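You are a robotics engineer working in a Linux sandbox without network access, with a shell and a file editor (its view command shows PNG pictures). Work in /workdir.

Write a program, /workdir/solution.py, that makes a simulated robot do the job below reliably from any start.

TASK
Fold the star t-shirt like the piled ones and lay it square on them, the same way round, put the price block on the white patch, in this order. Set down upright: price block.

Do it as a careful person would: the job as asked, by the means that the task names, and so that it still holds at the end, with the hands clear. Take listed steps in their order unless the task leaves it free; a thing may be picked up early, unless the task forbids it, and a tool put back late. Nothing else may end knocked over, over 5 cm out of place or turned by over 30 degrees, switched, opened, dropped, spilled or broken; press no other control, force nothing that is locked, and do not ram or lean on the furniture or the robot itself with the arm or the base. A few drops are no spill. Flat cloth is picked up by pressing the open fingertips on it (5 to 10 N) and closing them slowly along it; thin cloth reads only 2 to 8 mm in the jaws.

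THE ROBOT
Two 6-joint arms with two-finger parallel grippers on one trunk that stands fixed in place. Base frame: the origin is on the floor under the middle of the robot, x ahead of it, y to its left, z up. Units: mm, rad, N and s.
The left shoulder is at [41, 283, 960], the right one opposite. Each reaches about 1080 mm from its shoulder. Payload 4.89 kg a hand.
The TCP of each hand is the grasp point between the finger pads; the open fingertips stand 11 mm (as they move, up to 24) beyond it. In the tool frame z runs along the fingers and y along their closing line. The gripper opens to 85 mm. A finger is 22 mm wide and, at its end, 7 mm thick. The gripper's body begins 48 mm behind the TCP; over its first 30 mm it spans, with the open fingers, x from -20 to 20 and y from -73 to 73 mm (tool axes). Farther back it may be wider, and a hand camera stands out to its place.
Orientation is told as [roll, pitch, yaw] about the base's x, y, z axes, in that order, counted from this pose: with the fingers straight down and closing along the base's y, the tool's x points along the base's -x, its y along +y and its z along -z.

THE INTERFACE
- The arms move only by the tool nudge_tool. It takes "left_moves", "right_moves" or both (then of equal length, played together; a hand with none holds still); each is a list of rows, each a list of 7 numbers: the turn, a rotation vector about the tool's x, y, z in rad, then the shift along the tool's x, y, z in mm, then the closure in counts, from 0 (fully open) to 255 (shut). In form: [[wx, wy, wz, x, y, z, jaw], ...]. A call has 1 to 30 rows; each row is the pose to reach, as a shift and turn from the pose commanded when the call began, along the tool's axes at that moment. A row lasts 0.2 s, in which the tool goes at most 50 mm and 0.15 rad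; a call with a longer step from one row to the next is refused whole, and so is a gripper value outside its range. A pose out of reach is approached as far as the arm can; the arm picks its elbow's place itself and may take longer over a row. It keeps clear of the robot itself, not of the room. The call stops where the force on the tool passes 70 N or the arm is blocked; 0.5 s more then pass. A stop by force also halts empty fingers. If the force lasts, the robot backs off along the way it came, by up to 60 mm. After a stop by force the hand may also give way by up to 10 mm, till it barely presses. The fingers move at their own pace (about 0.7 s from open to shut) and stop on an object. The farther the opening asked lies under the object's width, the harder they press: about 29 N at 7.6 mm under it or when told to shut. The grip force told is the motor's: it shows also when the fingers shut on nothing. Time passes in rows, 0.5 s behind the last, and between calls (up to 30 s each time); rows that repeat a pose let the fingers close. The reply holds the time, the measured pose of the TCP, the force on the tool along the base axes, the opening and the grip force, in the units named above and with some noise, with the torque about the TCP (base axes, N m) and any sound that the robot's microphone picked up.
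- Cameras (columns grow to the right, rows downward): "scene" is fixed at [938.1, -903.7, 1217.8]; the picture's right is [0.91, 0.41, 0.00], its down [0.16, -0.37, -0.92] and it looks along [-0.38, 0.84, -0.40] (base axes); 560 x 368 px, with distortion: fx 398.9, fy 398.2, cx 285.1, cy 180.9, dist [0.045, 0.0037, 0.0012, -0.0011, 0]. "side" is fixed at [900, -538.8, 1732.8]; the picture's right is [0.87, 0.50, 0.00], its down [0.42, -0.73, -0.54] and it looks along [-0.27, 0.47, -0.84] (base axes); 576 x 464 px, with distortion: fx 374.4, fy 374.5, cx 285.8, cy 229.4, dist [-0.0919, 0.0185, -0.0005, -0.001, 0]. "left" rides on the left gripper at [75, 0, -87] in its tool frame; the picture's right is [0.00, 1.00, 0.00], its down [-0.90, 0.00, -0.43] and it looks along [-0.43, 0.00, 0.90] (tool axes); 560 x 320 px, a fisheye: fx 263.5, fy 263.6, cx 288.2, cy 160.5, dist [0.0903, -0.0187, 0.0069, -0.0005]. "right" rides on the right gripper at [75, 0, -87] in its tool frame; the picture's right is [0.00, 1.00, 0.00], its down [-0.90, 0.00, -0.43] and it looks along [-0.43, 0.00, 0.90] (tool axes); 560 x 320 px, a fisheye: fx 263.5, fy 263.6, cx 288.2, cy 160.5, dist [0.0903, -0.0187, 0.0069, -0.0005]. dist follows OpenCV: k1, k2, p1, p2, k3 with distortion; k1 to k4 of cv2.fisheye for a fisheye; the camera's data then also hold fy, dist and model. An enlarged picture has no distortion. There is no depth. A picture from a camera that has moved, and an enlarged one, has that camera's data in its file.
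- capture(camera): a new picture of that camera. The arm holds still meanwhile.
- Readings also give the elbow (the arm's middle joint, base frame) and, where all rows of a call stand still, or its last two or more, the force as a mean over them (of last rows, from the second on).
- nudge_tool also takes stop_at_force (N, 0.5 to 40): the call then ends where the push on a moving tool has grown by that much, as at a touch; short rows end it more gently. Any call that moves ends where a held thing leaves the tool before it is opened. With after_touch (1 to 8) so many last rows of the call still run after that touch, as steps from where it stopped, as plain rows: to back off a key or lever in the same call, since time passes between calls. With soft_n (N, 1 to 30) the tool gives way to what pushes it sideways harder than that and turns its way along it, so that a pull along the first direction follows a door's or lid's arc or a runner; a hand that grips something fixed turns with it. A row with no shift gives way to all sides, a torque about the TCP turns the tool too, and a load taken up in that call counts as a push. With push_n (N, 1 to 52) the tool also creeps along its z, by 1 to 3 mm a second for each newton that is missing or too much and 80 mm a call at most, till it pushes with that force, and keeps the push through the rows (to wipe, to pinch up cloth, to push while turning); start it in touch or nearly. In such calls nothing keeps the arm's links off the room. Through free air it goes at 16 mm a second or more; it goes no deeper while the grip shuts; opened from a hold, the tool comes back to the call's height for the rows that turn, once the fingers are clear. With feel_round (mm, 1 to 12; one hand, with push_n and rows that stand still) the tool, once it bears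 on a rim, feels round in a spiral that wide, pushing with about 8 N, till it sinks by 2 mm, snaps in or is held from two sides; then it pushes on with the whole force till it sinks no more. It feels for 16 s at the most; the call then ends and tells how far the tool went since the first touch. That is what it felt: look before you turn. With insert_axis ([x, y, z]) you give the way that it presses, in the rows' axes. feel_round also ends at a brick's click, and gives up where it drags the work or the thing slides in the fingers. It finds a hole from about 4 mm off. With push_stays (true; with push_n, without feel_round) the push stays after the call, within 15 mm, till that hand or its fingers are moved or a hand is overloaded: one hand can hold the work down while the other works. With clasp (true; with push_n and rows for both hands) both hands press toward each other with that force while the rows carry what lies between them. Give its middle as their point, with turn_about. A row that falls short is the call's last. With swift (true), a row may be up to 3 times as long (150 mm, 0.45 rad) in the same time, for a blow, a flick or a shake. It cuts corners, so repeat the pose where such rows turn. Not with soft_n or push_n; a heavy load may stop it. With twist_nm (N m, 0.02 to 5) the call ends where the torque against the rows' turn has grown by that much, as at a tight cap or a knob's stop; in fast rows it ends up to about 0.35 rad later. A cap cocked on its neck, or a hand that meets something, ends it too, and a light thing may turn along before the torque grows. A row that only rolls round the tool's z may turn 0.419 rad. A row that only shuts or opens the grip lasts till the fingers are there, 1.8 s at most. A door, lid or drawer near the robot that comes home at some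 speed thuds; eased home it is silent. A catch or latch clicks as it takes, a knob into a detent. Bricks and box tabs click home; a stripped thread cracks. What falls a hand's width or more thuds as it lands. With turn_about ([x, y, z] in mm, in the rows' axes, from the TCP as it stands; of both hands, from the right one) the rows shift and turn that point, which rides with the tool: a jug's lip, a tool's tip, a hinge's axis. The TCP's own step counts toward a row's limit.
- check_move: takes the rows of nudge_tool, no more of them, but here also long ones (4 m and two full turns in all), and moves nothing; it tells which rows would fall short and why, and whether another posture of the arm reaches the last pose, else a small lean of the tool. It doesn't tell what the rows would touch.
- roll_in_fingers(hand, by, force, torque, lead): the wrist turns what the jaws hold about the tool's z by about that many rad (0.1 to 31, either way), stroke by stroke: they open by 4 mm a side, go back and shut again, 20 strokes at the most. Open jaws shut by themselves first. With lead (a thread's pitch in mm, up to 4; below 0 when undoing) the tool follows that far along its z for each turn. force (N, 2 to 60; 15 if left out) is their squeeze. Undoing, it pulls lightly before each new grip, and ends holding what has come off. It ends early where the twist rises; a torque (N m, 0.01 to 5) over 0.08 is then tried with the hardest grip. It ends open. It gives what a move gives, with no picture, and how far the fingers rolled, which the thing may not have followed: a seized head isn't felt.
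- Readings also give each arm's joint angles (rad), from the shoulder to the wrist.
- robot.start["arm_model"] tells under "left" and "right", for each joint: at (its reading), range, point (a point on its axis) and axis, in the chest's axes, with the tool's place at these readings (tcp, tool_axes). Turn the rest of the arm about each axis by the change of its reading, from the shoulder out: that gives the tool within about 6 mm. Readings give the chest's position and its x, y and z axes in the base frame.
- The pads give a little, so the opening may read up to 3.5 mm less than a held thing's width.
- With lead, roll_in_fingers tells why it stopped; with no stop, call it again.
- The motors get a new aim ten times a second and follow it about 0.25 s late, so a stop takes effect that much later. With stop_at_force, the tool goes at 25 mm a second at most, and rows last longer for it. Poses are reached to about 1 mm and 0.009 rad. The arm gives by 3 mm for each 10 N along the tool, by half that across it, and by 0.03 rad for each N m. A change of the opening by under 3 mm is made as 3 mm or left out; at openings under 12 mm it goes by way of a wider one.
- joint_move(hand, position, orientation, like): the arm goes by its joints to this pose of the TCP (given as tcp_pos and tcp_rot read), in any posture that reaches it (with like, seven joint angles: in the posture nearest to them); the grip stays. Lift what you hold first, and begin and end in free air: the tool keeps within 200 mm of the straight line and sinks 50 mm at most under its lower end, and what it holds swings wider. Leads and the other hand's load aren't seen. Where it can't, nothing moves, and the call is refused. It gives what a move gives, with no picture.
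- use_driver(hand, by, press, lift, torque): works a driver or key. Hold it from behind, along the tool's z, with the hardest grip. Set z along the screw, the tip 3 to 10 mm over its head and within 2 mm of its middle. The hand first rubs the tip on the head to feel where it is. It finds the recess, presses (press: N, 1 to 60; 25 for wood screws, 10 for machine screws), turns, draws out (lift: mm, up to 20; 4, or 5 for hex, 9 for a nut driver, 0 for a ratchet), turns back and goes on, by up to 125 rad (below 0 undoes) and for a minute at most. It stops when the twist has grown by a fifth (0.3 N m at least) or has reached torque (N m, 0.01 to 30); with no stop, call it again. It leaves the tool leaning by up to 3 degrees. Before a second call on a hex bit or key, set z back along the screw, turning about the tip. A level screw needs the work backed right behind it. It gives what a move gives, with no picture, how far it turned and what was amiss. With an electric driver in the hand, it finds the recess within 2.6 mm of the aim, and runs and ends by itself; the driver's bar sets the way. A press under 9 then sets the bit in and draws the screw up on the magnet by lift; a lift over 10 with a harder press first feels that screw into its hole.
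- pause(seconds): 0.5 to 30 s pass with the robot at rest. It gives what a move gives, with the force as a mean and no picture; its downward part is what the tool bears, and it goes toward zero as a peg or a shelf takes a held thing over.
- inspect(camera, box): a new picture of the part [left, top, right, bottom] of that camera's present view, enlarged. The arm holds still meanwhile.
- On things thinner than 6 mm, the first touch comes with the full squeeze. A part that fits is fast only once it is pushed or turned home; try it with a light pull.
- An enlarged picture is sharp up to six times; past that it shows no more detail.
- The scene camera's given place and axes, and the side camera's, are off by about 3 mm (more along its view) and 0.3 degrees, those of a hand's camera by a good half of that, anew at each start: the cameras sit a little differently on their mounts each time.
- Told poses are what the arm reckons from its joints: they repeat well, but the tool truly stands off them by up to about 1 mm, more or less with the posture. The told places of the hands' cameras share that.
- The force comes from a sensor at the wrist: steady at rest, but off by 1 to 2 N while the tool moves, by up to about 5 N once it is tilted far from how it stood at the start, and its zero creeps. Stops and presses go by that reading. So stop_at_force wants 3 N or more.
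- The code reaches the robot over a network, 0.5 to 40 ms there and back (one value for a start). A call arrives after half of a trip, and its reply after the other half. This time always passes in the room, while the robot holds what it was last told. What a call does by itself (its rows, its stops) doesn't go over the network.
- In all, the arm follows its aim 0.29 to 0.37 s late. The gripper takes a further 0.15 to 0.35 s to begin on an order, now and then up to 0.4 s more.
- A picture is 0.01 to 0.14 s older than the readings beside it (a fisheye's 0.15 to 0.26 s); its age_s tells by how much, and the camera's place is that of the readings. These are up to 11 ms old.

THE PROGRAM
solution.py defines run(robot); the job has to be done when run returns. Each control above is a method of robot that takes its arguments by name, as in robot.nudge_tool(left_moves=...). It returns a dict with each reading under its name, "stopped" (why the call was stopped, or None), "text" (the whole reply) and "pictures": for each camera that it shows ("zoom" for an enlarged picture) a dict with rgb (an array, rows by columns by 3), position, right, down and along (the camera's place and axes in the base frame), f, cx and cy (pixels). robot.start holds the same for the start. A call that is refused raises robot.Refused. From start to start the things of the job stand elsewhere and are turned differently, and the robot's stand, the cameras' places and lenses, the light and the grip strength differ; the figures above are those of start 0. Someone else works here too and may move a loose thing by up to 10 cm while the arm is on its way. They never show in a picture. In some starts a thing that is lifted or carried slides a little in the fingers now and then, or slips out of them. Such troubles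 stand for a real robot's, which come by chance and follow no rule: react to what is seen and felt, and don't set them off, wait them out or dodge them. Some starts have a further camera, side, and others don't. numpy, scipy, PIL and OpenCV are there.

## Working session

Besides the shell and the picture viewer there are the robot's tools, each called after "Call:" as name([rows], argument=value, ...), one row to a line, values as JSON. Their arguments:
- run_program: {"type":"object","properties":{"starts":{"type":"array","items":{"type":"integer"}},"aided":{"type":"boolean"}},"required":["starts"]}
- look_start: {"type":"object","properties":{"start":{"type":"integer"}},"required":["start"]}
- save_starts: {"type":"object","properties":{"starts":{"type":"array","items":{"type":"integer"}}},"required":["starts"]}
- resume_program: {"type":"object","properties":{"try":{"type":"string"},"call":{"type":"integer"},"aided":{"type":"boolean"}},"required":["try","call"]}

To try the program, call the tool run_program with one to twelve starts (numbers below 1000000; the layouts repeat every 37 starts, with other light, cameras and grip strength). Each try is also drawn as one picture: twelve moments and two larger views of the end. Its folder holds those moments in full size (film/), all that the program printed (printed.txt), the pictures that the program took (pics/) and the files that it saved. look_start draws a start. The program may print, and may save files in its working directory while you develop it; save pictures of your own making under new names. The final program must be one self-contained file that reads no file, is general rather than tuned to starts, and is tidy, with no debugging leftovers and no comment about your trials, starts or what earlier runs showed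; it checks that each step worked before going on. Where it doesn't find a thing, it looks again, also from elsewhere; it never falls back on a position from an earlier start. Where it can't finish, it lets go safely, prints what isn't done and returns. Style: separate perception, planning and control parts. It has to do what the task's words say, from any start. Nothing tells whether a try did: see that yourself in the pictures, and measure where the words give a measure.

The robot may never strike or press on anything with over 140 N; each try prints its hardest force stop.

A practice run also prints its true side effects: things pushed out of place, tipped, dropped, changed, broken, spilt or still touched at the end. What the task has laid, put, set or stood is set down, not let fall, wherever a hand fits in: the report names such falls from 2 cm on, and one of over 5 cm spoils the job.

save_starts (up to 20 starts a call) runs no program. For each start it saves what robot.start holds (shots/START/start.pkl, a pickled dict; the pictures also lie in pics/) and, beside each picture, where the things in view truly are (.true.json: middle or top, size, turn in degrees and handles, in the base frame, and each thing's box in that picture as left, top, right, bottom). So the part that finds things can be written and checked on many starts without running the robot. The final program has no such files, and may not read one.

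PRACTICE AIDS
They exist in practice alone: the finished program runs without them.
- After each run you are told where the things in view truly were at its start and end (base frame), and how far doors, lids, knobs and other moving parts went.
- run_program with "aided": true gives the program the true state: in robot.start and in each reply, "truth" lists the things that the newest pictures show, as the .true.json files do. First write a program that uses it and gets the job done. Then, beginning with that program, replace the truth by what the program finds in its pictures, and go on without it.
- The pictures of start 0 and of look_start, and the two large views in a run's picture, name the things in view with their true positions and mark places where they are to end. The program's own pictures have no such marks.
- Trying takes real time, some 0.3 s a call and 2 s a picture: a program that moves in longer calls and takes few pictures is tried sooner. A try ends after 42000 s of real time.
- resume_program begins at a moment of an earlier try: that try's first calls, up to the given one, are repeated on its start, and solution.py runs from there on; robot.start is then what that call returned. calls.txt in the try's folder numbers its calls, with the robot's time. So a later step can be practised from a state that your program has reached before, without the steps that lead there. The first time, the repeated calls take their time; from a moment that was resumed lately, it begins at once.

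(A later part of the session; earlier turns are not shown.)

```bash
cd /workdir; cat dev/f5_job.py
```

```text
# --------------------------------------------------------------------------
# The job
# --------------------------------------------------------------------------

LOOKOUTS = [{"left": (510, 400, 1310), "right": (510, -200, 1310)},
            {"left": (600, 150, 1310), "right": (600, -350, 1310)},
            {"left": (520, 600, 1310), "right": (560, 100, 1310)}]
PASSES, LAYS, MISFIT_LIMIT = 12, 3, 24.0
ASKEW = 2.43  # by how much the shirt lies turned when it is laid down by two opposite corners
FOUR_LAYERS = 3.2  # the least opening with both halves of the doubled shirt in the jaws

# How a hand tries for the lowest tip, as (slant, opening, bite, the thickest hold that it keeps). Below a
# sleeve, a hem corner and the other sleeve hang side by side: the left hand goes for the nearer one alone.
TIP_GRIPS = {"left": [(0.2, 54, 13, 3.3), (0.2, 54, 13, 3.3), (0.0, 66, 15, 4.0), (-0.1, 80, 20, 15.0)],
             "right": [(-0.03, 80, 15, 15.0), (-0.03, 80, 15, 15.0), (0.1, 80, 20, 15.0), (-0.1, 80, 25, 15.0)]}


class Job:
    def __init__(self, robot):
        self.rig = Rig(robot)
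        self.arms, self.site = self.rig.arms, Site()
        self.regrip = None  # the hand and the point by which the lying shirt is best taken up anew, if that is known
        self.tip_hand = None  # the hand that last took the shirt by a tip

    # Looking

    def look(self, hand, frame, u_range, v_range, z=0.0, step=1.5, swing=0.0):
        """A top view from a hand's camera. The other hand makes way unless it holds something."""
        corners = np.array([frame.point(u, v, z) for u in u_range for v in v_range])
        arm, direction, other = self.arms[hand], self.site.table.angle + swing, OTHER[hand]
        if self.rig.holds(other):
            ways = self.rig.first_clear({hand: [view_from_above(arm, corners, direction - SIDE[hand] * 0.4 * k, 1.5 - 0.15 * k)]}
                                        for k in range(4))
        else:
            ways = {hand: [view_from_above(arm, corners, direction)], other: [parking(self.arms, self.site.table, other)]}
        self.rig.make_way(ways, rest=2)
        margin = np.array([-20, 20])
        return TopView(self.rig.enlarge(hand, corners), frame, u_range + margin, v_range + margin, z, step)

    def seek(self, what, find, hand, *where):
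        """What a finder makes of a top view, looking from other sides till it finds something."""
        reason = ""
        for swing in (0.0, 0.45, -0.45):
            try:
                found = find(self.look(hand, *where, swing=swing))
            except Trouble as trouble:
                found, reason = None, f": {trouble}"
            if found is not None:
                return found
        raise Trouble(f"{what} is not to be seen{reason}")

    def sight_board(self):
        for lookout in LOOKOUTS:
            self.rig.move({h: [(np.array(lookout[h], float), tool_frame(0, 0.2), JAW_WIDTH)] for h in HANDS}, rest=2)
            found = find_board([self.rig.capture(h) for h in HANDS])
            if found:
                return found
        raise Trouble("the pile and the white patch are not to be seen")

    def locate_pile(self):
        site = self.site
        site.pile, site.pile_size, site.pile_shirt = self.seek(
            "the pile", find_pile, "right", site.pile, (-140, 140), (-130, 130))

    def locate_patch(self):
        site = self.site
        site.patch = self.seek("the white patch", find_patch, "right", site.patch, (-80, 80), (-130, 130), 0, 1.0)

    def locate_tub(self):
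        site = self.site
        v_range = site.table_end - 510, site.table_end + 50
        site.tub = self.seek("the tub", find_tub, "left", site.table, (10, 410), v_range, TUB_HEIGHT, 2.0)

    def locate_shirt(self, v_range, about):
        """The frame of the shirt that lies chest up on the table, and its rim in that frame."""
        def find(view):
            shirt = find_star(view, about)
            return shirt and (shirt, Silhouette(view).rim_in(shirt))

        return self.seek("the star", find, "left", self.site.table, (0, 400), v_range, 6)

    def survey(self):
        site = self.site
        board, star_height = self.sight_board()
        site.table = Frame(at_height(board.origin, self.rig.feel_height("right", board.point(60, 210, 12))), board.angle)
        site.patch = Frame(site.table.point(0, 0, BOARD_HEIGHT), board.angle)
        site.pile = Frame(site.patch.point(PATCH_TO_PILE, 0, star_height + 5), board.angle)
        edge = self.seek("the table's edge", find_edge, "left", site.table, (-140, 0), (170, 520), 0, 2.0)
        site.table = edge.at(0, edge.local(board.origin)[1])
        leftwards = site.table.at(0, 0, -np.pi / 2)
        end = self.seek("the table's end", find_edge, "left", leftwards, (-1000, -650), (40, 440), 0, 2.0)
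        site.table_end = site.table.local(end.origin)[1]
        self.locate_pile()
        self.locate_tub()
        site.tub_home = site.tub
        site.board_home = site.board_aside = site.board()

    # The tub and the board

    def slide_tub(self, goal):
        rig, site = self.rig, self.site
        for _ in range(4):
            if dist(site.tub.origin, goal.origin) < 20 and abs(wrap(site.tub.angle - goal.angle)) < 0.15:
                return
            (p, rot), (q, end_rot) = wall_grips(self.arms["left"], [site.tub, goal])
            try:
                rig.move({"left": [(p + 110 * UP, rot, 34), (p + 40 * UP,)]})
                if not rig.move({"left": [(p,)]}, stop_at_force=8):
                    rig.carry({"left": [(p - UP, rot, 0)]}, rest=3)
                    rig.carry({"left": [(p + 2 * UP,), (q + 2 * UP, end_rot), (q,)]})
            except Trouble as trouble:
                print(f"The tub: {trouble}.")
            rig.let_go(["left"], 30)
            self.locate_tub()
        raise Trouble("the tub does not go where it should")

    def return_tub(self):
        self.locate_tub()
        self.slide_tub(self.site.tub_home)

    def slide_board(self, goal):
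        """Pushes the board along the table till it stands abreast of a frame."""
        rig, site = self.rig, self.site
        for _ in range(4):
            distance, before = site.board_to(goal), site.board()
            if abs(distance) < 15:
                return
            hand, rot, p, q = board_push(self.arms, before, distance)
            rig.make_way({hand: [lean(self.arms[hand], p + 120 * UP, rot), (p + 40 * UP, rot)],
                          OTHER[hand]: [parking(self.arms, site.table, OTHER[hand])]})
            rig.move({hand: [(p - 6 * UP,)]}, stop_at_force=4)
            level = rig.aim[hand][0][2] + 0.5
            if level < p[2] + 4:
                rig.move({hand: [(at_height(p, level),), (at_height(q, level),)]}, stop_at_force=20)
            rig.move({hand: [(rig.aim[hand][0] - 15 * unit(q - p) + 3 * UP,)]})
            rig.let_go([hand], 0)
            site.patch = Frame(site.patch.origin + (rig.aim[hand][0] - p) @ site.table.v * site.table.v, site.patch.angle)
            self.locate_patch()
            site.pile = Frame(site.pile.origin + site.board().origin - before.origin, site.patch.angle)
        raise Trouble("the board does not go where it should")

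    def return_board(self):
        self.slide_board(self.site.board_home)

    def make_room(self):
        """Slides the tub aside, and the board too if the right arm needs that. The block then rides on the board."""
        site = self.site
        room = needed_room(self.arms["right"], site)
        self.slide_tub(site.tub_aside())
        if room:
            self.place_block(beside=-78)
            site.board_aside = site.board_home.under(site.board_home.origin - room * site.table.v)
            self.slide_board(site.board_aside)
            site.table, site.table_end = site.table.at(0, -room), site.table_end + room

    # The shirt

    def take_from_tub(self):
        """Takes the shirt with the left hand if it is heaped in the tub; returns whether it was."""
        rig, site = self.rig, self.site
        view = self.look("left", site.tub, (-130, 130), (-150, 150), 40)
        heap = Silhouette(view, site.tub.beyond(view.points, TUB_SIZE) < 0)
        if heap.area < 12000:
            return False
        p = heap.middle()
        rot = tool_frame(site.table.angle, least_tilt(self.arms["left"], p, site.table.angle) or 0.0)
        for height in (58, 42, 30):
            rig.move({"left": [(p + 165 * UP, rot, 52), (p + height * UP,), (p + (height - 1) * UP, None, 0)]}, rest=4)
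            if rig.holds("left"):
                return True
        raise Trouble("the fingers get no hold of the heap")

    def pick_up(self):
        """Takes the shirt from the tub, the table or the pile; returns the hand that holds it."""
        site, regrip = self.site, self.regrip
        self.regrip = self.tip_hand = None
        if regrip is None and self.take_from_tub():
            return "left"
        view = self.look("left", site.table, (10, 450), (-280, site.table_end), 10, 2.5)
        shirt = Silhouette(view, site.board().beyond(view.points, BOARD_SIZE) > 20)
        if shirt.area > 5000:
            hand, pinch = pick_up_pinch(self.arms, site, shirt, *(regrip or ("left", shirt.middle())))
        else:
            shoulder = site.pile.point(60, 55, 20)
            hand, pinch = "right", Pinch(shoulder, self.arms["right"].outward(shoulder), 40)
        if hand == "right":
            self.rig.move({"left": [parking(self.arms, site.table, "left")]})
        if not self.rig.pinch({hand: pinch}):
            self.regrip = regrip
            raise Trouble("the fingers get no hold of the shirt")
        if regrip and regrip[0] == hand == "right" and dist(pinch.point, regrip[1]) < 40:
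            self.tip_hand = hand
        return hand

    def hold_up(self, hand, other_waypoint):
        """Lifts the shirt to where it hangs free, while the other hand makes way."""
        arm, tip, place = self.arms[hand], self.rig.tip(hand), hanging_place(self.arms, self.site.table)
        way = [lean(arm, place.point(0, 0, HANG_HEIGHT), tool_frame(arm.outward(place.origin)), 1.2)]
        if tip[2] < place.origin[2] + 330:
            way.insert(0, lean(arm, at_height(tip, place.origin[2] + 340), tool_frame(arm.outward(tip)), 0.5))
        self.rig.move({hand: way, OTHER[hand]: [other_waypoint]})

    def sight_lowest(self, hand, depth, slant):
        """The lowest tip of the shirt that hangs from the other hand, sought about that far down; or None."""
        rig, top = self.rig, self.rig.tip(OTHER[hand])
        tip, pics = top - depth * UP, []
        for swing, rest in (-0.55, 9), (0.45, 2), (0.0, 2):
            direction = self.arms[hand].outward(top) + SIDE[hand] * swing
            rig.move({hand: [view_from_beside(at_height(top, tip[2]), direction)]}, rest=rest)
            pics.append(rig.capture(hand))
            if len(pics) > 1 and (tip := lowest_tip(pics, top, self.site.table.origin[2] + 70, slant)) is None:
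                break
        return tip

    def take_lowest(self, hand):
        """The hand takes the lowest tip of the shirt that hangs from the other. Returns how far down that was."""
        rig, top = self.rig, self.rig.tip(OTHER[hand])
        rot = tool_frame(self.arms[hand].outward(top), 1.3)
        ahead = rot[:, 2]
        for depth, (slant, opening, bite, thickest) in zip((360, 400, 280, 440), TIP_GRIPS[hand]):
            if not rig.holds(OTHER[hand]):
                raise Trouble("the shirt slipped out of a hand")
            tip = self.sight_lowest(hand, depth, slant)
            if tip is None:
                continue
            p = tip + bite * UP - 3 * ahead
            rig.move({hand: [(p - 110 * ahead - 45 * UP, rot, opening), (p + 5 * ahead - 28 * UP,), (p + 5 * ahead,), (p,)]})
            rig.shut(hand)
            if rig.holds(hand) and rig.gap(hand) < thickest:
                self.tip_hand = hand
                return dist(top, tip)
            rig.move({hand: [(p - 3 * ahead, None, 70), (p - 3 * ahead,), (p - 120 * ahead - 20 * UP,)]})
        raise Trouble("the fingers get no hold of the lowest tip")

    def take_corners(self, holder):
        """Passes the shirt on by its lowest tips till both hands hold one, the left hand last. Returns their distance."""
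        rig, table = self.rig, self.site.table
        place = hanging_place(self.arms, table)
        self.hold_up(holder, parking(self.arms, table, OTHER[holder]))
        while True:
            by_tip, taker = holder == self.tip_hand, OTHER[holder]
            length = self.take_lowest(taker)
            if by_tip and taker == "left":
                return length
            rig.carry(way_through(self.arms, [(abreast(place, 0, 420, 0.8 * min(length, 400)), 0.9)]), 240)
            p = rig.aim[holder][0]
            rig.move({holder: [(p + UP, None, JAW_WIDTH)]}, rest=2)
            self.hold_up(taker, (p - 220 * heading(self.arms[holder].outward(place.origin)) + 40 * SIDE[holder] * table.v,))
            holder = taker

    def lay_askew(self, length):
        """Lays the shirt down by two corners, of which the left hand keeps its own. Returns the frame between them."""
        rig, table = self.rig, self.site.table
        spread, lay = askew_lay(self.arms, table, hanging_place(self.arms, table), min(450, length + 20))
        rig.carry(spread, 240, rest=1)
        rig.carry(lay)
        left, right = map(rig.tip, HANDS)
        rig.let_go(["right"], 45)
        return Frame((left + right) / 2, bearing(left - right) - np.pi / 2)

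    def locate_askew(self, line):
        """The frame of the shirt that trails from that line with its hem in the left hand, and whether it lies chest up."""
        silhouette = self.seek("the shirt", Silhouette, "right", self.site.table, (-10, 380), (140, 580), 5)
        shirt, share = silhouette.fit(outline(-CUFF, -NECK), line.angle - ASKEW)
        mirrored, mirrored_share = silhouette.fit(outline(NECK, CUFF), line.angle + ASKEW)
        if share > max(0.8, mirrored_share + 0.15):
            return shirt, shows_print(silhouette)
        self.regrip = sleeve_grip(mirrored) if mirrored_share > max(0.85, share + 0.15) else ("left", line.point(-60, 50))
        raise Trouble("it does not hang by the right corners")

    def lay_flat(self, line):
        """Takes the shoulder above the held hem corner and spreads the shirt by that side."""
        rig, table = self.rig, self.site.table
        for inset in (0, 8, 16):
            shirt, chest_up = self.locate_askew(line)
            shoulder = Pinch(shirt.point(-66 - inset, -145, 2), wrap(shirt.angle + np.pi), 30 + inset, apart=1)
            if rig.pinch({"right": shoulder}):
                break
            rig.let_go(["right"], 45)
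        else:
            raise Trouble("the fingers get no hold of the shoulder")
        grips = {"left": (rig.tip("left"), tool_frame(table.angle)),
                 "right": (rig.tip("right"), tool_frame(shoulder.direction, shoulder.tilt))}
        lift, lay = flat_lay(self.arms, table, grips, chest_up)
        rig.carry(lift, 240, rest=3)
        rig.carry(lay)
        rig.let_go(HANDS, 45)

    def double_up(self, shift):
        """Folds the hem half of the spread shirt under its chest half. Returns the frame of the fold."""
        rig, table = self.rig, self.site.table
        for _ in range(3):
            self.regrip, self.tip_hand = belly_grip(table.at(165, 165, -np.pi / 2)), None
            shirt, rim = self.locate_shirt((130, 610), table.angle - np.pi / 2)
            self.regrip = belly_grip(shirt)
            pinches = waist_pinches(table, shirt, rim)
            if rig.pinch(pinches):
                self.regrip = None
                ways = rig.first_clear(half_lay(self.arms, table, shirt, pinches, shift))
                rig.carry({h: way[:3] for h, way in ways.items()}, rest=4)
                rig.carry({h: way[3:] for h, way in ways.items()}, 170)
                left, right = map(rig.tip, HANDS)
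                rig.let_go(HANDS, 22)
                return Frame((left + right) / 2, bearing(left - right) - np.pi / 2)
            rig.let_go(HANDS, 32)
        raise Trouble("the fingers get no hold of the waist")

    def lay_on_pile(self, fold):
        """Lays the doubled shirt on the pile, turning both of its sides under on the way."""
        rig, site = self.rig, self.site
        self.locate_pile()
        for inset in (10, 18, 26, 26):
            shirt, rim = self.locate_shirt(site.table.local(fold.origin)[1] + np.array([-280, 80]), fold.angle)
            found, self.regrip = find_doubled(rim), belly_grip(shirt, -190)
            if found is None:
                raise Trouble("it is not evenly doubled")
            waist, open_end = found
            pinches = side_pinches(shirt, waist, np.clip(open_end - inset, -65, -16 - inset))
            aside = pinches["left"].point - 60 * shirt.u + 165 * UP
            rig.move({"left": [lean(self.arms["left"], aside, tool_frame(shirt.angle, 0.3), gap=34)]})
            if rig.pinch(pinches) and rig.gap("right") > FOUR_LAYERS:
                break
            rig.let_go(HANDS, 40)
        else:
            raise Trouble("the fingers get no hold of the side fold")
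        self.regrip = None
        rise, carry = pile_lay(self.arms, site, shirt, pinches, waist)
        rig.carry(rig.first_clear(rise), 170)
        ways = rig.first_clear(carry)
        rig.carry({h: way[:6] for h, way in ways.items()}, rest=6)
        rig.carry({h: way[6:8] for h, way in ways.items()}, 150, rest=1)
        rig.carry({h: way[8:] for h, way in ways.items()}, 150)
        rig.let_go(HANDS, 26)

    def smooth(self):
        """Presses the folds of the shirt on the pile flat."""
        self.rig.move({"left": [parking(self.arms, self.site.table, "left")]})
        way = smoothing(self.arms["right"], self.site.pile)
        if way:
            self.rig.move({"right": way})

    def keep_one_hold(self):
        """Opens the hands but for one that holds the shirt and may keep it. Returns that hand, or None."""
        keeper = next((h for h in HANDS if self.rig.holds(h) and self.regrip is None), None)
        others = [h for h in HANDS if h != keeper and self.rig.opening[h] < 60]
        if others:
            self.rig.let_go(others, 60)
        return keeper

    def put_down(self):
        """Lays the shirt on the table if a hand still has it."""
        hand, table = self.keep_one_hold(), self.site.table
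        if hand:
            self.hold_up(hand, parking(self.arms, table, OTHER[hand]))
            place = hanging_place(self.arms, table).point(0, 100, 40)
            self.rig.move({hand: [lean(self.arms[hand], place, tool_frame(self.arms[hand].outward(place)))]}, 150)
            self.rig.let_go([hand], 60)

    def fold_shirt(self):
        site, lays = self.site, 0
        shift = needed_shift(self.arms["left"], site)
        for _ in range(PASSES):
            try:
                if site.board_to(site.board_aside) < -25:
                    self.put_down()
                    self.slide_board(site.board_aside)
                length = self.take_corners(self.keep_one_hold() or self.pick_up())
                self.lay_flat(self.lay_askew(length))
                fold = self.double_up(shift)
                self.slide_board(site.board_aside.at(0, shift))
                self.lay_on_pile(fold)
                succeeds(self.smooth, "pressing the folds flat")
                lays += 1
                off = self.seek("the pile", lambda view: misfit(view, site), "right", site.pile, (-140, 140), (-120, 120), 25)
                if off <= MISFIT_LIMIT:
                    return
                if lays == LAYS:
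                    print(f"Not done well: the shirt lies on the pile, but {off:.0f} mm off.")
                    return
                raise Trouble(f"it lies {off:.0f} mm off the pile")
            except Trouble as trouble:
                print(f"The shirt is taken up anew: {trouble}.")
        raise Trouble("it did not come out right")

    # The price block

    def move_block(self, block, spot):
        """Carries the block to a spot, low and lengthwise, so that it would not tip if it slipped."""
        rig, arm = self.rig, self.arms["right"]
        p, rot = block_grip(arm, block, spot.angle + np.pi / 2)
        q, end_rot = block_grip(arm, spot, spot.angle + np.pi / 2)
        rig.move({"right": [(p + 90 * UP, rot, 56)]}, rest=2)
        around = [block.point(u, v, BLOCK_HEIGHT) for u in (-60, 60) for v in (-60, 60)]
        again = find_block(TopView(rig.enlarge("right", around), block, (-60, 60), (-60, 60), BLOCK_HEIGHT))
        if again is None or dist(again.origin, block.origin) > 10:
            raise Trouble("it is no longer where it was seen")
        rig.move({"right": [(p + 32 * UP,)]})
        if rig.move({"right": [(p,)]}, stop_at_force=5):
            raise Trouble("the fingers met something")
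        rig.carry({"right": [(p, rot, 0)]}, rest=4)
        if abs(rig.gap("right") - BLOCK_SIZE[0]) > 6:
            raise Trouble("the fingers do not hold it across its width")
        over = q + 24 * UP
        rig.carry({"right": [(at_height(p, over[2]),), (over + spot.local(p)[1] * spot.v, end_rot), (over,)]}, 120, rest=1)
        rig.move({"right": [(q - 3 * UP,)]}, 25, stop_at_force=4)

    def set_down_block(self):
        """Opens the right hand, first lowering what it may hold till that stands."""
        rig = self.rig
        p = rig.aim["right"][0]
        if rig.holds("right") and abs(rig.state["right_wrist_force"][2]) < 3 and p[2] > self.site.patch.origin[2] + 40:
            rig.move({"right": [(at_height(p, self.site.table.origin[2] + BLOCK_HEIGHT - 5),)]}, 25, stop_at_force=4)
        rig.let_go(["right"], 56)

    def place_block(self, beside=0):
        """Stands the block on the patch, or on the board that far to the left of it."""
        site = self.site
        self.locate_patch()
        spot, abreast_of_patch = site.patch.at(0, beside), site.table.at(0, site.table.local(site.patch.origin)[1])
        for _ in range(6):
            block = site.on_support(
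                self.seek("the price block", find_block, "right", abreast_of_patch, (0, 300), (-320, 110), BLOCK_HEIGHT + 4))
            if stands_within(block, spot):
                return
            try:
                self.move_block(block, spot)
            except Trouble as trouble:
                print(f"The price block: {trouble}.")
            self.set_down_block()
        raise Trouble("the price block does not come to stand in its place")

    # Ending

    def withdraw(self):
        self.rig.make_way({h: [parking(self.arms, self.site.table, h)] for h in HANDS})


def succeeds(step, what):
    try:
        step()
    except Trouble as trouble:
        print(f"Not done: {what}, as {trouble}.")
        return False
    return True


def run(robot):
    job = Job(robot)
    if not succeeds(job.survey, "the whole job"):
        return
    folded = succeeds(job.make_room, "folding the shirt") and succeeds(job.fold_shirt, "folding the shirt")
    if not folded:
        print("Not done: placing the price block, which comes after the shirt.")
        succeeds(job.put_down, "laying the shirt down")
    succeeds(job.return_board, "putting the board back")
    succeeds(job.return_tub, "putting the tub back")
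    if folded:
        succeeds(job.place_block, "placing the price block")
    succeeds(job.withdraw, "taking the hands away")
```

```bash
cd /workdir; cat dev/f3_plan.py; cat dev/f4_rig.py
```

```text
# --------------------------------------------------------------------------
# Planning. A waypoint is (TCP, orientation, opening); what it leaves out or gives as None is kept.
# A grip is (fingertips, orientation), and an arm leans outwards from it as far as its reach needs.
# --------------------------------------------------------------------------

HANG_HEIGHT = 620.0
SIDE_FOLD = -95.0
FULL_REACH = 1078.0
SIDE_LEANS = [{"left": left, "right": right} for left, right in ((0, 0), (0.3, 0.2), (0.55, 0.35), (0.8, 0.5))]

# Where the hands take the two ends of the pinched side fold over the pile, as (v, z): out to the left
# while the loose side settles, then back to the right.
STROKE = {"left": [(-8, 335), (162, 168), (64, 110), (-16, 55), (-84, 24)],
          "right": [(-52, 335), (118, 168), (55, 110), (-20, 55), (-72, 24)]}
FOLD_SPOTS = [(50, -60), (-20, -60), (-88, -60), (-92, 0), (-88, 60), (-40, 60), (10, 60), (60, 60)]


class Site:
    """What stands where, as last seen."""

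    def __init__(self):
        self.table = None  # on the near edge, with u onto the table; the free room begins a half board to its left
        self.table_end = None  # v of the table's left end
        self.patch = self.board_home = self.board_aside = self.tub = self.tub_home = None
        self.pile = self.pile_size = self.pile_shirt = None  # at the height of the pile's top

    def tub_aside(self):
        """Where the tub is out of the way and still stands safely."""
        return self.table.at(np.clip(self.table.local(self.tub_home.origin)[0], 190, 260), self.table_end - 72)

    def board(self):
        """The frame on the table under the middle of the board that carries the pile and the patch."""
        return self.table.under(self.patch.point(PATCH_TO_BOARD, 0), self.patch.angle - self.table.angle)

    def board_to(self, goal):
        """How far the board has to go to the left to stand abreast of a frame."""
        return (goal.origin - self.board().origin) @ self.table.v

    def on_support(self, block):
        """The block's frame at the height of what it stands on."""
        support = self.patch if self.board().beyond(block.origin, BOARD_SIZE) < 0 else self.table
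        return support.under(block.origin, block.angle - support.angle)


def stands_within(block, spot):
    """Whether the block stands wholly on a spot of the patch's size."""
    corners = [block.point(a * BLOCK_SIZE[0] / 2, b * BLOCK_SIZE[1] / 2) for a in (-1, 1) for b in (-1, 1)]
    return spot.beyond(corners, PATCH_SIZE).max() < 1


def lean(arm, tip, rot, least=0.0, gap=0.0):
    """The waypoint for a grip."""
    axis = np.cross(heading(arm.outward(tip)), UP)
    for tilt in np.arange(least, 1.45, 0.05):
        leaning = turn(axis * tilt) @ rot
        if arm.reaches(tip - leaning[:, 2] * tip_reach(gap), leaning):
            return tip - leaning[:, 2] * tip_reach(gap), leaning, gap
    raise Trouble("a place is out of reach")


def least_tilt(arm, tip, direction, start=0.0):
    """The least tilt along a bearing, from start on, at which the fingers reach a point from above; or None."""
    outwards = np.sign(np.cos(arm.outward(tip) - direction))
    for tilt in start + outwards * np.arange(0, 1.0, 0.05):
        rot = tool_frame(direction, tilt)
        if all(arm.reaches(tip + UP * z - rot[:, 2] * 22, rot) for z in (0, 60)):
            return tilt
    return None


def view_from_above(arm, points, direction, steepest=1.5):
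    """The waypoint from which the hand's camera sees the points, as steeply as the reach allows."""
    ahead, aside = heading(direction), heading(direction + np.pi / 2)
    for slope in np.arange(steepest, 0.5, -0.08):
        for distance in range(300, 700, 20):
            camera = points.mean(0) - distance * (ahead * np.cos(slope) - UP * np.sin(slope))
            angles = np.arctan2((points - camera) @ ahead, camera[2] - points[:, 2])
            if np.ptp(angles) < 0.68 and np.abs((points - camera) @ aside).max() < distance:
                break
        rot = tool_frame(direction, angles.max() - 0.1 - CAMERA_SLANT)
        if arm.reaches(camera - rot @ CAMERA_IN_TOOL + 8 * UP, rot):
            return camera - rot @ CAMERA_IN_TOOL, rot, JAW_WIDTH
    raise Trouble("a view is out of reach")


def view_from_beside(point, direction):
    """The waypoint from which the hand's camera looks level at a point."""
    rot = tool_frame(direction, np.pi / 2 - CAMERA_SLANT)
    return point - 300 * heading(direction) - rot @ CAMERA_IN_TOOL, rot, JAW_WIDTH


def parking(arms, table, hand):
    tip = table.point(0, 640 if hand == "left" else -20, 230)
    return lean(arms[hand], tip, tool_frame(table.angle), gap=JAW_WIDTH)


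def hanging_place(arms, table):
    """The frame on the table over which both arms can best get at a hanging shirt."""
    def cost(place):
        radii = [arm.radius(place.origin) for arm in arms.values()]
        return dist(place.origin, table.point(170, 300)) + 5 * (max(690 - min(radii), 0) + max(max(radii) - 950, 0))

    return min((table.at(u, v) for u in range(130, 420, 10) for v in range(0, 400, 10)), key=cost)


def abreast(frame, u, z, width, rots=None):
    """Grips on both sides of a frame's u axis."""
    return {h: (frame.point(u, SIDE[h] * width / 2, z), rots[h] if rots else tool_frame(frame.angle)) for h in HANDS}


def way_through(arms, steps):
    """Both hands' waypoints for steps of (grips, least lean)."""
    return {h: [lean(arms[h], *grips[h], least) for grips, least in steps] for h in HANDS}


def in_reach(arms, grips):
    if any(arms[h].radius(tip) > 1065 for h, (tip, _) in grips.items()):
        return False
    try:
        return bool(way_through(arms, [(grips, 0.6)]))
    except Trouble:
        return False


def ways_apart(arms, table, choices):
    """Ways for hands that work close together, for choices of (steps of grips, how far each hand leans to its side)."""
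    for steps, leans in choices:
        if any(arms[h].radius(grips[h][0]) > FULL_REACH for grips in steps for h in HANDS):
            continue
        rolls = {h: turn(table.u * -SIDE[h] * leans[h]) for h in HANDS}
        try:
            yield {h: [lean(arms[h], grips[h][0], rolls[h] @ grips[h][1]) for grips in steps] for h in HANDS}
        except Trouble:
            continue


def askew_lay(arms, table, place, width):
    """Two ways that draw the shirt, held by opposite corners, over the table's edge and onto the table.

    The line of the hands is turned so that the left arm does not end over the shoulder, which the right one takes next."""
    wanted = np.clip((500 - table.local(arms["left"].base)[1]) / 400, 0, 0.3)
    options = [(u, angle) for u in range(310, 200, -10) for angle in np.arange(wanted, -0.4, -0.05)]
    for u, angle in sorted(options, key=lambda o: -o[0] - 100 * o[1]):
        frame = table.at(u, 375 + 70 * max(angle, 0), angle)
        if in_reach(arms, abreast(frame, 0, 25, width)):
            level = abreast(table.at(table.local(place.origin)[0], 355), 0, 390, width - 50)
            return (way_through(arms, [(level, 0.8), (abreast(frame, -335, 355, width - 30), 0.4)]),
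                    way_through(arms, [(abreast(frame, along, z, width), least)
                                       for along, z, least in ((-325, 290, 0.3), (-85, 70, 0.2), (0, 25, 0.2))]))
    raise Trouble("the table is out of reach")


def flat_lay(arms, table, grips, chest_up):
    """Two ways that lift the shirt by its near side and draw it out flat.

    It is drawn towards the table's edge if it lay chest up, and else away from it, which turns it over."""
    rots = {"left": tool_frame(table.angle), "right": tool_frame(table.angle + np.pi / 2)}
    lane, width, held = table.at(0, 395), 368, dist(grips["left"][0], grips["right"][0]) - 4
    far = next((u for u in range(380, 200, -10) if in_reach(arms, abreast(lane, u, 380, width + 12, rots))), 200)
    raised = {h: (at_height(tip, table.origin[2] + 150), rot) for h, (tip, rot) in grips.items()}
    if chest_up:
        over, start, draw = far - 60, far, ((far, 370, 0.6), (100, 70, 0.4), (20, 22, 0.2))
    else:
        end = min(far, 320)
        over, start, draw = 100, -40, ((-40, 290, 0.4), (end - 80, 70, 0.2), (end, 22, 0.1))
    return (way_through(arms, [(raised, 0.2), (abreast(lane, over, 400, held, rots), 0.5),
                               (abreast(lane, start, 400, width, rots), 0.6)]),
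            way_through(arms, [(abreast(lane, u, z, width, rots), least) for u, z, least in draw]))


class Pinch:
    """Fingers that close on cloth at a point, from an opening span, across the bearing direction.

    The finger to the right of that bearing runs lower by drop. The hand tilts along the bearing by tilt at
    least, and further the way of the sign of apart where the other hand is in its way."""

    def __init__(self, point, direction, span, drop=0.0, tilt=0.0, apart=0):
        self.point, self.direction, self.span, self.drop = point, direction, span, drop
        self.least, self.tilt, self.apart = tilt, tilt, apart

    def settle(self, arm, more=0.0):
        """Chooses the tilt; returns whether the point can be reached."""
        self.tilt = least_tilt(arm, self.point, self.direction, self.least + more * self.apart)
        return self.tilt is not None

    def waypoint(self, lift=0.0, share=1.0):
        gap = self.span * share
        rot = turn(heading(self.direction) * self.drop / (max(gap, 14) + 7)) @ tool_frame(self.direction, self.tilt)
        lift += 0.8 * PAD_HALF_WIDTH * abs(rot[2, 0])
        return self.point + UP * lift - rot[:, 2] * tip_reach(gap), rot, gap


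def waist_pinches(table, shirt, rim):
    """Where to take the spread shirt at both ends of the line that halves it."""
    waist = -221
    across = rim[np.abs(rim[:, 0] - waist) < 10, 1]
    hem = rim[np.abs(rim[:, 1]) < 60, 0].min()
    if abs(hem + SHIRT_LENGTH) > 45 or across.max() < SHIRT_HALF_WIDTH - 30 or across.min() > SIDE_FOLD - 10:
        raise Trouble("the shirt does not lie flat")
    near = max(across.min(), -SHIRT_HALF_WIDTH) + 16
    near += max(16 - table.local(shirt.point(waist, near))[0], 0)
    far = min(across.max(), SHIRT_HALF_WIDTH) - 17
    direction = shirt.angle + np.pi / 2
    return {"left": Pinch(shirt.point(waist, far, 3), direction, 32),
            "right": Pinch(shirt.point(waist, near, 3), direction, 32, apart=1)}


def side_pinches(shirt, waist, shoulder=-26):
    """Where to take the doubled shirt on its right side fold: next to the waist, at u = waist, and at u = shoulder."""
    return {"left": Pinch(shirt.point(waist + 20, SIDE_FOLD, 5), shirt.angle, 34, tilt=0.3, apart=1),
            "right": Pinch(shirt.point(shoulder, SIDE_FOLD, 5), shirt.angle + 0.55, 42, drop=2.5, apart=-1)}


def half_lay(arms, table, shirt, pinches, shift):
    """Ways that lift the shirt at its waist and lay it down doubled, chest up, where it can be pinched again."""
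    ends = {h: shirt.local(pinch.point) for h, pinch in pinches.items()}
    middle, width = (ends["left"] + ends["right"]) / 2, dist(ends["left"], ends["right"]) + 6
    start = shirt.at(*middle)

    def grips(frame, u, z, tilted=0.0):
        return abreast(frame, u, z, width, {h: tool_frame(frame.angle + np.pi / 2, pinches[h].tilt * tilted) for h in HANDS})

    def choices():
        options = [(v, angle, leans) for v in (440, 410, 480, 520, 560) if v >= 380 + shift
                   for angle in (0, -0.15, 0.15, 0.3, 0.45) for leans in SIDE_LEANS]
        for v, angle, leans in sorted(options, key=lambda o: abs(o[0] - 440) / 150 + 2 * abs(o[1]) + o[2]["left"]):
            fold = table.at(178, v, angle - np.pi / 2)
            next_pinches = side_pinches(fold.at(SHIRT_LENGTH / 2, 15), -SHIRT_LENGTH / 2)
            if all(pinch.settle(arms[h]) for h, pinch in next_pinches.items()):
                goal = fold.at(0, middle[1])
                yield [grips(start, 0, 60, 1.0), grips(start, 60, 250, 0.5), grips(goal, 280, 255),
                       grips(goal, 265, 215), grips(goal, 95, 60), grips(goal, 0, 20)], leans

    return ways_apart(arms, table, choices())


def pile_lay(arms, site, shirt, pinches, waist):
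    """Choices of ways that lift the doubled shirt by its side fold, and of ways that take it onto the pile."""
    left, right = pinches["left"], pinches["right"]
    half = (dist(left.point, right.point) + 5) / 2
    start = shirt.under((left.point + right.point) / 2)
    goal = site.pile.at(shirt.local(start.origin)[0] - waist / 2 + 5, 0)
    twist, high = right.direction - shirt.angle, goal.origin[2] - start.origin[2] + 365
    stroke = np.array([STROKE[h] for h in HANDS], float).swapaxes(0, 1)

    def grips(frame, spots, share=0.0, back=0.0):
        """Both ends at their (v, z), with the hands that share of the way from their first tilts to their last."""
        return {"left": (frame.point(-half, *spots[0]), tool_frame(frame.angle, left.tilt * (1 - share) + back * share)),
                "right": (frame.point(half, *spots[1]),
                          tool_frame(frame.angle + twist * (1 - 0.7 * share), right.tilt * (1 - share)))}

    def carry(back):
        first, last, swing = start.point(0, 110), goal.point(0, stroke[0, 1, 0]), wrap(goal.angle - start.angle)
        steps = [grips(start.under(first + s * (last - first), s * swing), [(0, high)] * 2, s, back) for s in np.arange(1, 7) / 6]
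        return steps + [grips(goal, spots, 1.0, back) for spots in stroke]

    rise = [grips(start, [spot] * 2) for spot in ((0, 90), (70, 220), (110, high - 30))]
    back = min(least_tilt(arms["left"], goal.point(-half, stroke[-1, 0, 0]), goal.angle, 0.3) or 0.7, 0.7)
    choices = (back, 0, 0.3), (0.3, 0.2, 0.3), (0.15, 0.35, 0.3), (0, 0.55, 0.4), (0, 0.8, 0.5)
    return (ways_apart(arms, site.table, ((rise, leans) for leans in SIDE_LEANS)),
            ways_apart(arms, site.table, ((carry(tilt), dict(zip(HANDS, leans))) for tilt, *leans in choices)))


def smoothing(arm, pile):
    """The way along which the half-open fingertips press down the folds of the shirt on the pile."""
    way = []
    for u, v in FOLD_SPOTS:
        spot = Pinch(pile.point(u, v, 13), pile.angle, 30)
        if spot.settle(arm):
            way += [spot.waypoint(lift) for lift in (50, 50, 10, 0, 0, 50, 50)]
    return way


def needed_room(arm, site):
    """How far to the right the board has to go for the right arm to reach the spread shirt and the pile's far end."""
    for room in (0, 100, 150):
        collar = site.pile.point(92, STROKE["right"][1][0] - room)
        if arm.radius(site.table.point(75, 390 - room)) < 1025 and arm.radius(collar) < FULL_REACH:
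            return room
    raise Trouble("the right arm does not reach enough of the table")


def needed_shift(arm, site):
    """How far to the left the board has to go, once the shirt is doubled, for the left arm to reach the stroke's end."""
    corner = site.board_aside.point(PATCH_TO_PILE - PATCH_TO_BOARD - 92, STROKE["left"][-1][0] - 5)
    if arm.radius(corner) < 1020:
        return 0
    return next((shift for shift in (60, 80) if arm.radius(corner + shift * site.table.v) < 1000), 100)


def board_push(arms, board, distance):
    """The hand that pushes the board to the left by that much, its orientation, and its places before and after."""
    side = np.sign(distance)
    rot, touch = tool_frame(board.angle + side * np.pi / 2, 0.2), -side * (BOARD_SIZE[1] / 2 + PAD_HALF_WIDTH)
    tips = np.array([board.point(15, v, 3) for v in (touch - 16 * side, touch + distance)])
    hand = "left" if side < 0 and arms["right"].radius(tips).max() > 980 else "right"
    rot = lean(arms[hand], max(tips, key=arms[hand].radius) + 20 * UP, rot)[1]
    return hand, rot, *(tips - rot[:, 2] * tip_reach(0))


def wall_grips(arm, tubs):
    """The poses in which the fingers straddle the right wall of the tub, for its places."""
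    walls = [tub.point(0, -TUB_SIZE[1] / 2, TUB_HEIGHT - 8) for tub in tubs]
    tilts = [least_tilt(arm, wall - 22 * UP, tub.angle) for wall, tub in zip(walls, tubs)]
    if None in tilts:
        raise Trouble("the tub is out of reach")
    return [(wall, tool_frame(tub.angle, max(tilts) + 0.1)) for wall, tub in zip(walls, tubs)]


def sleeve_grip(shirt):
    """The hand and the point by which a lying shirt is taken up anew: the right hand at the tip of a sleeve."""
    return "right", shirt.point(-116, 220)


def belly_grip(shirt, u=-290):
    """The same for a shirt that lies square to the table: the left hand low on its near half."""
    return "left", shirt.point(u, -70)


def pick_up_pinch(arms, site, shirt, first, near):
    """The hand and the pinch that take a lying shirt well inside its silhouette, as near to a point as can be."""
    view = shirt.view
    free = ((shirt.depth > 15) & (view.u > 25) & (np.abs(site.tub.beyond(view.points, TUB_SIZE)) > 50)
            & (site.board().beyond(view.points, BOARD_SIZE) > 45))
    for hand in first, OTHER[first]:
        points = view.points[free & (arms[hand].radius(view.points) < 1030)]
        if len(points):
            point = points[np.linalg.norm(points - near, axis=1).argmin()]
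            return hand, Pinch(point + 12 * UP, arms[hand].outward(point), 40)
    raise Trouble("the shirt lies where no hand can take it")


def block_grip(arm, block, near):
    """The pose in which the fingers take the block across its width, with the hand's bearing near that one."""
    direction = near + wrap(block.angle + np.pi / 2 - near, np.pi)
    p, rot = block.point(0, 0, BLOCK_HEIGHT - 3), tool_frame(direction)
    if not arm.reaches(p, rot):
        raise Trouble("the price block is out of reach")
    return p, rot


# --------------------------------------------------------------------------
# Control
# --------------------------------------------------------------------------

class Rig:
    """The two arms and their cameras."""

    def __init__(self, robot):
        self.robot, self.state = robot, robot.start
        chest = np.array(robot.start["chest position"], float)
        self.arms = {h: Kinematics(robot.start["arm_model"][h], chest) for h in HANDS}
        self.aim = {h: self.measured(h) for h in HANDS}
        self.opening = {h: min(self.gap(h), JAW_WIDTH) for h in HANDS}

    def measured(self, hand):
        rot = Rotation.from_euler("xyz", self.state[hand + "_tcp_rot"]).as_matrix()
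        return np.array(self.state[hand + "_tcp_pos"], float), rot @ FINGERS_DOWN

    def tip(self, hand):
        p, rot = self.aim[hand]
        return p + rot[:, 2] * tip_reach(self.opening[hand])

    def gap(self, hand):
        return self.state[hand + "_finger_gap"]

    def holds(self, hand):
        return self.opening[hand] < 1 and self.gap(hand) > 0.8

    def _call(self, control, **arguments):
        try:
            reply = getattr(self.robot, control)(**arguments)
        except self.robot.Refused as refusal:
            raise Trouble(f"the robot refused a call: {refusal}") from refusal
        if "left_tcp_pos" in reply:
            self.state = reply
        return reply

    def _rows(self, paths):
        moves = {}
        for hand, path in paths.items():
            origin, axes = self.aim[hand]
            moves[hand + "_moves"] = [[*map(float, rotvec(axes.T @ rot)), *map(float, axes.T @ (p - origin)),
                                       int(round(255 * (1 - gap / JAW_WIDTH)))] for p, rot, gap in path]
        return moves

    def route(self, ways, speed=240.0, rest=0):
        """One pose a row through the waypoints of one or both hands, which pass them together."""
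        now = {h: (*self.aim[h], self.opening[h]) for h in ways}
        paths = {h: [] for h in ways}
        for k in range(max(map(len, ways.values()))):
            ahead = {}
            for hand, way in ways.items():
                goal = (*way[min(k, len(way) - 1)], None, None)
                ahead[hand] = tuple(old if new is None else new for old, new in zip(now[hand], goal))
            spins = {h: rotvec(now[h][1].T @ ahead[h][1]) for h in ways}
            count = int(np.ceil(max(max(dist(now[h][0], ahead[h][0]) / (0.2 * speed),
                                        np.linalg.norm(spins[h]) / 0.145, 1) for h in ways)))
            for hand in ways:
                (p, rot, gap), (q, _, new_gap) = now[hand], ahead[hand]
                for s in np.arange(1, count + 1) / count:
                    paths[hand].append((p + s * (q - p), rot @ turn(s * spins[hand]), gap + s * (new_gap - gap)))
                now[hand] = paths[hand][-1]
        return {h: path + path[-1:] * rest for h, path in paths.items()}

    def play(self, paths, **options):
        """Runs the rows. With stop_at_force, returns whether a touch ended them."""
        for first in range(0, max(map(len, paths.values())), 30):
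            parts = {h: path[first:first + 30] for h, path in paths.items()}
            reply = self._call("nudge_tool", **self._rows(parts), **options)
            stopped, short = reply["stopped"], "short" in reply["text"]
            for hand, part in parts.items():
                p, rot, gap = part[-1]
                self.aim[hand] = self.measured(hand) if stopped or short or options else (p, rot)
                self.opening[hand] = min(self.gap(hand), JAW_WIDTH) if stopped and self.gap(hand) > 30 else gap
            if stopped and "stop_at_force" in options:
                return True
            if stopped or any(dist(self.aim[h][0], part[-1][0]) > 45 for h, part in parts.items()):
                raise Trouble(f"a move ended early: {stopped or 'a pose is out of reach'}")
        return False

    def move(self, ways, speed=240.0, rest=0, **options):
        return self.play(self.route(ways, speed, rest), **options)

    def carry(self, ways, speed=200.0, rest=0):
        """A move with something in each moving hand, which has to be there still at its end."""
        self.move(ways, speed, rest)
        if not all(map(self.holds, ways)):
            raise Trouble("the load slipped out of a hand")

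    def shut(self, hand):
        """Shuts the fingers and waits till they are there."""
        self.move({hand: [(None, None, 0)]}, rest=1)
        if self.gap(hand) > 3:
            self.move({hand: [(None, None, 0)]})

    def is_clear(self, ways):
        """Whether the arms can go these ways without getting in each other's."""
        paths = self.route(ways)
        count = max(map(len, paths.values()))
        picks = np.linspace(count - 1, 0, min(count, 30)).round().astype(int)[::-1]
        rows = self._rows({h: [path[k] for k in picks] for h, path in paths.items()})
        return "short" not in self._call("check_move", **rows)["text"]

    def first_clear(self, choices):
        for ways in choices:
            if self.is_clear(ways):
                return ways
        raise Trouble("the arms find no clear way")

    def make_way(self, ways, **pace):
        """A move of empty hands, which go one after the other if they would get in each other's way."""
        if len(ways) < 2 or self.is_clear(ways):
            self.move(ways, **pace)
            return
        for hand in HANDS[::-1] if self.is_clear({"right": ways["right"]}) else HANDS:
            self.move({hand: ways[hand]}, **pace)

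    def feel_height(self, hand, point):
        """The height of the surface a little below a point."""
        p, rot, gap = lean(self.arms[hand], point, tool_frame(self.arms[hand].outward(point)), gap=30.0)
        self.move({hand: [(p + 80 * UP, rot, gap), (p,)]})
        touched = self.move({hand: [(p - 45 * UP,)]}, 15, stop_at_force=4)
        height = self.tip(hand)[2] - PAD_HALF_WIDTH * abs(rot[2, 0]) - 1
        self.move({hand: [(p + 80 * UP,)]})
        if not touched:
            raise Trouble("the table is not to be felt")
        return height

    def pinch(self, pinches):
        """Presses the open fingertips on cloth, closes them along it and eases it up. Returns whether each hand has some."""
        for more in (0, 0.25, 0.5, 0.7, 0.9):
            if not all(pinch.settle(self.arms[h], more) for h, pinch in pinches.items()):
                raise Trouble("the cloth is out of reach")
            if self.is_clear({h: [pinch.waypoint(70), pinch.waypoint()] for h, pinch in pinches.items()}):
                break
        self.move({h: [pinch.waypoint(70)] for h, pinch in pinches.items()})
        self.move({h: [pinch.waypoint(13), pinch.waypoint()] for h, pinch in pinches.items()})
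        paths = {}
        for hand, pinch in pinches.items():
            closing = [pinch.waypoint(share=share) for share in (1, 1, 0.8, 0.6, 0.42, 0, 0, 0, 0)]
            paths[hand] = [(self.aim[hand][0] + p - closing[0][0], rot, gap) for p, rot, gap in closing]
        self.play(paths, push_n=7)
        try:
            self.carry({h: [(self.aim[h][0] + 24 * UP,)] for h in pinches}, 30, rest=1)
        except Trouble:
            return False
        return True

    def let_go(self, hands, gap):
        """Opens the hands, draws them back along their fingers and raises them as far as there is room."""
        back, up = {}, {}
        for hand in hands:
            p, rot = self.aim[hand]
            back[hand] = [(p + UP * 0.5, None, gap), (p,), (p + UP * 0.5,), (p - rot[:, 2] * 35,)]
            up[hand] = [lean(self.arms[hand], p - rot[:, 2] * 11 + UP * 100, rot, gap=gap)]
        if self.is_clear({h: back[h] + up[h] for h in hands}):
            self.move({h: back[h] + up[h] for h in hands}, speed=150)
            return
        self.move(back, speed=150)
        for hand in HANDS[::-1]:
            if hand in hands and self.is_clear({hand: up[hand]}):
                self.move({hand: up[hand]}, speed=150)

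    def capture(self, hand):
        return self._call("capture", camera=hand)["pictures"][hand]

    def enlarge(self, hand, points):
        """An enlarged picture of the part of the hand camera's view that holds these points."""
        whole = self.capture(hand)
        pixels, size = project(whole, points), np.array(whole["rgb"].shape[1::-1])
        low = np.clip(pixels.min(0) - 25, 0, size - 30)
        high = np.clip(pixels.max(0) + 25, low + 30, size)
        return self._call("inspect", camera=hand, box=[int(x) for x in (*low, *high)])["pictures"]["zoom"]
```

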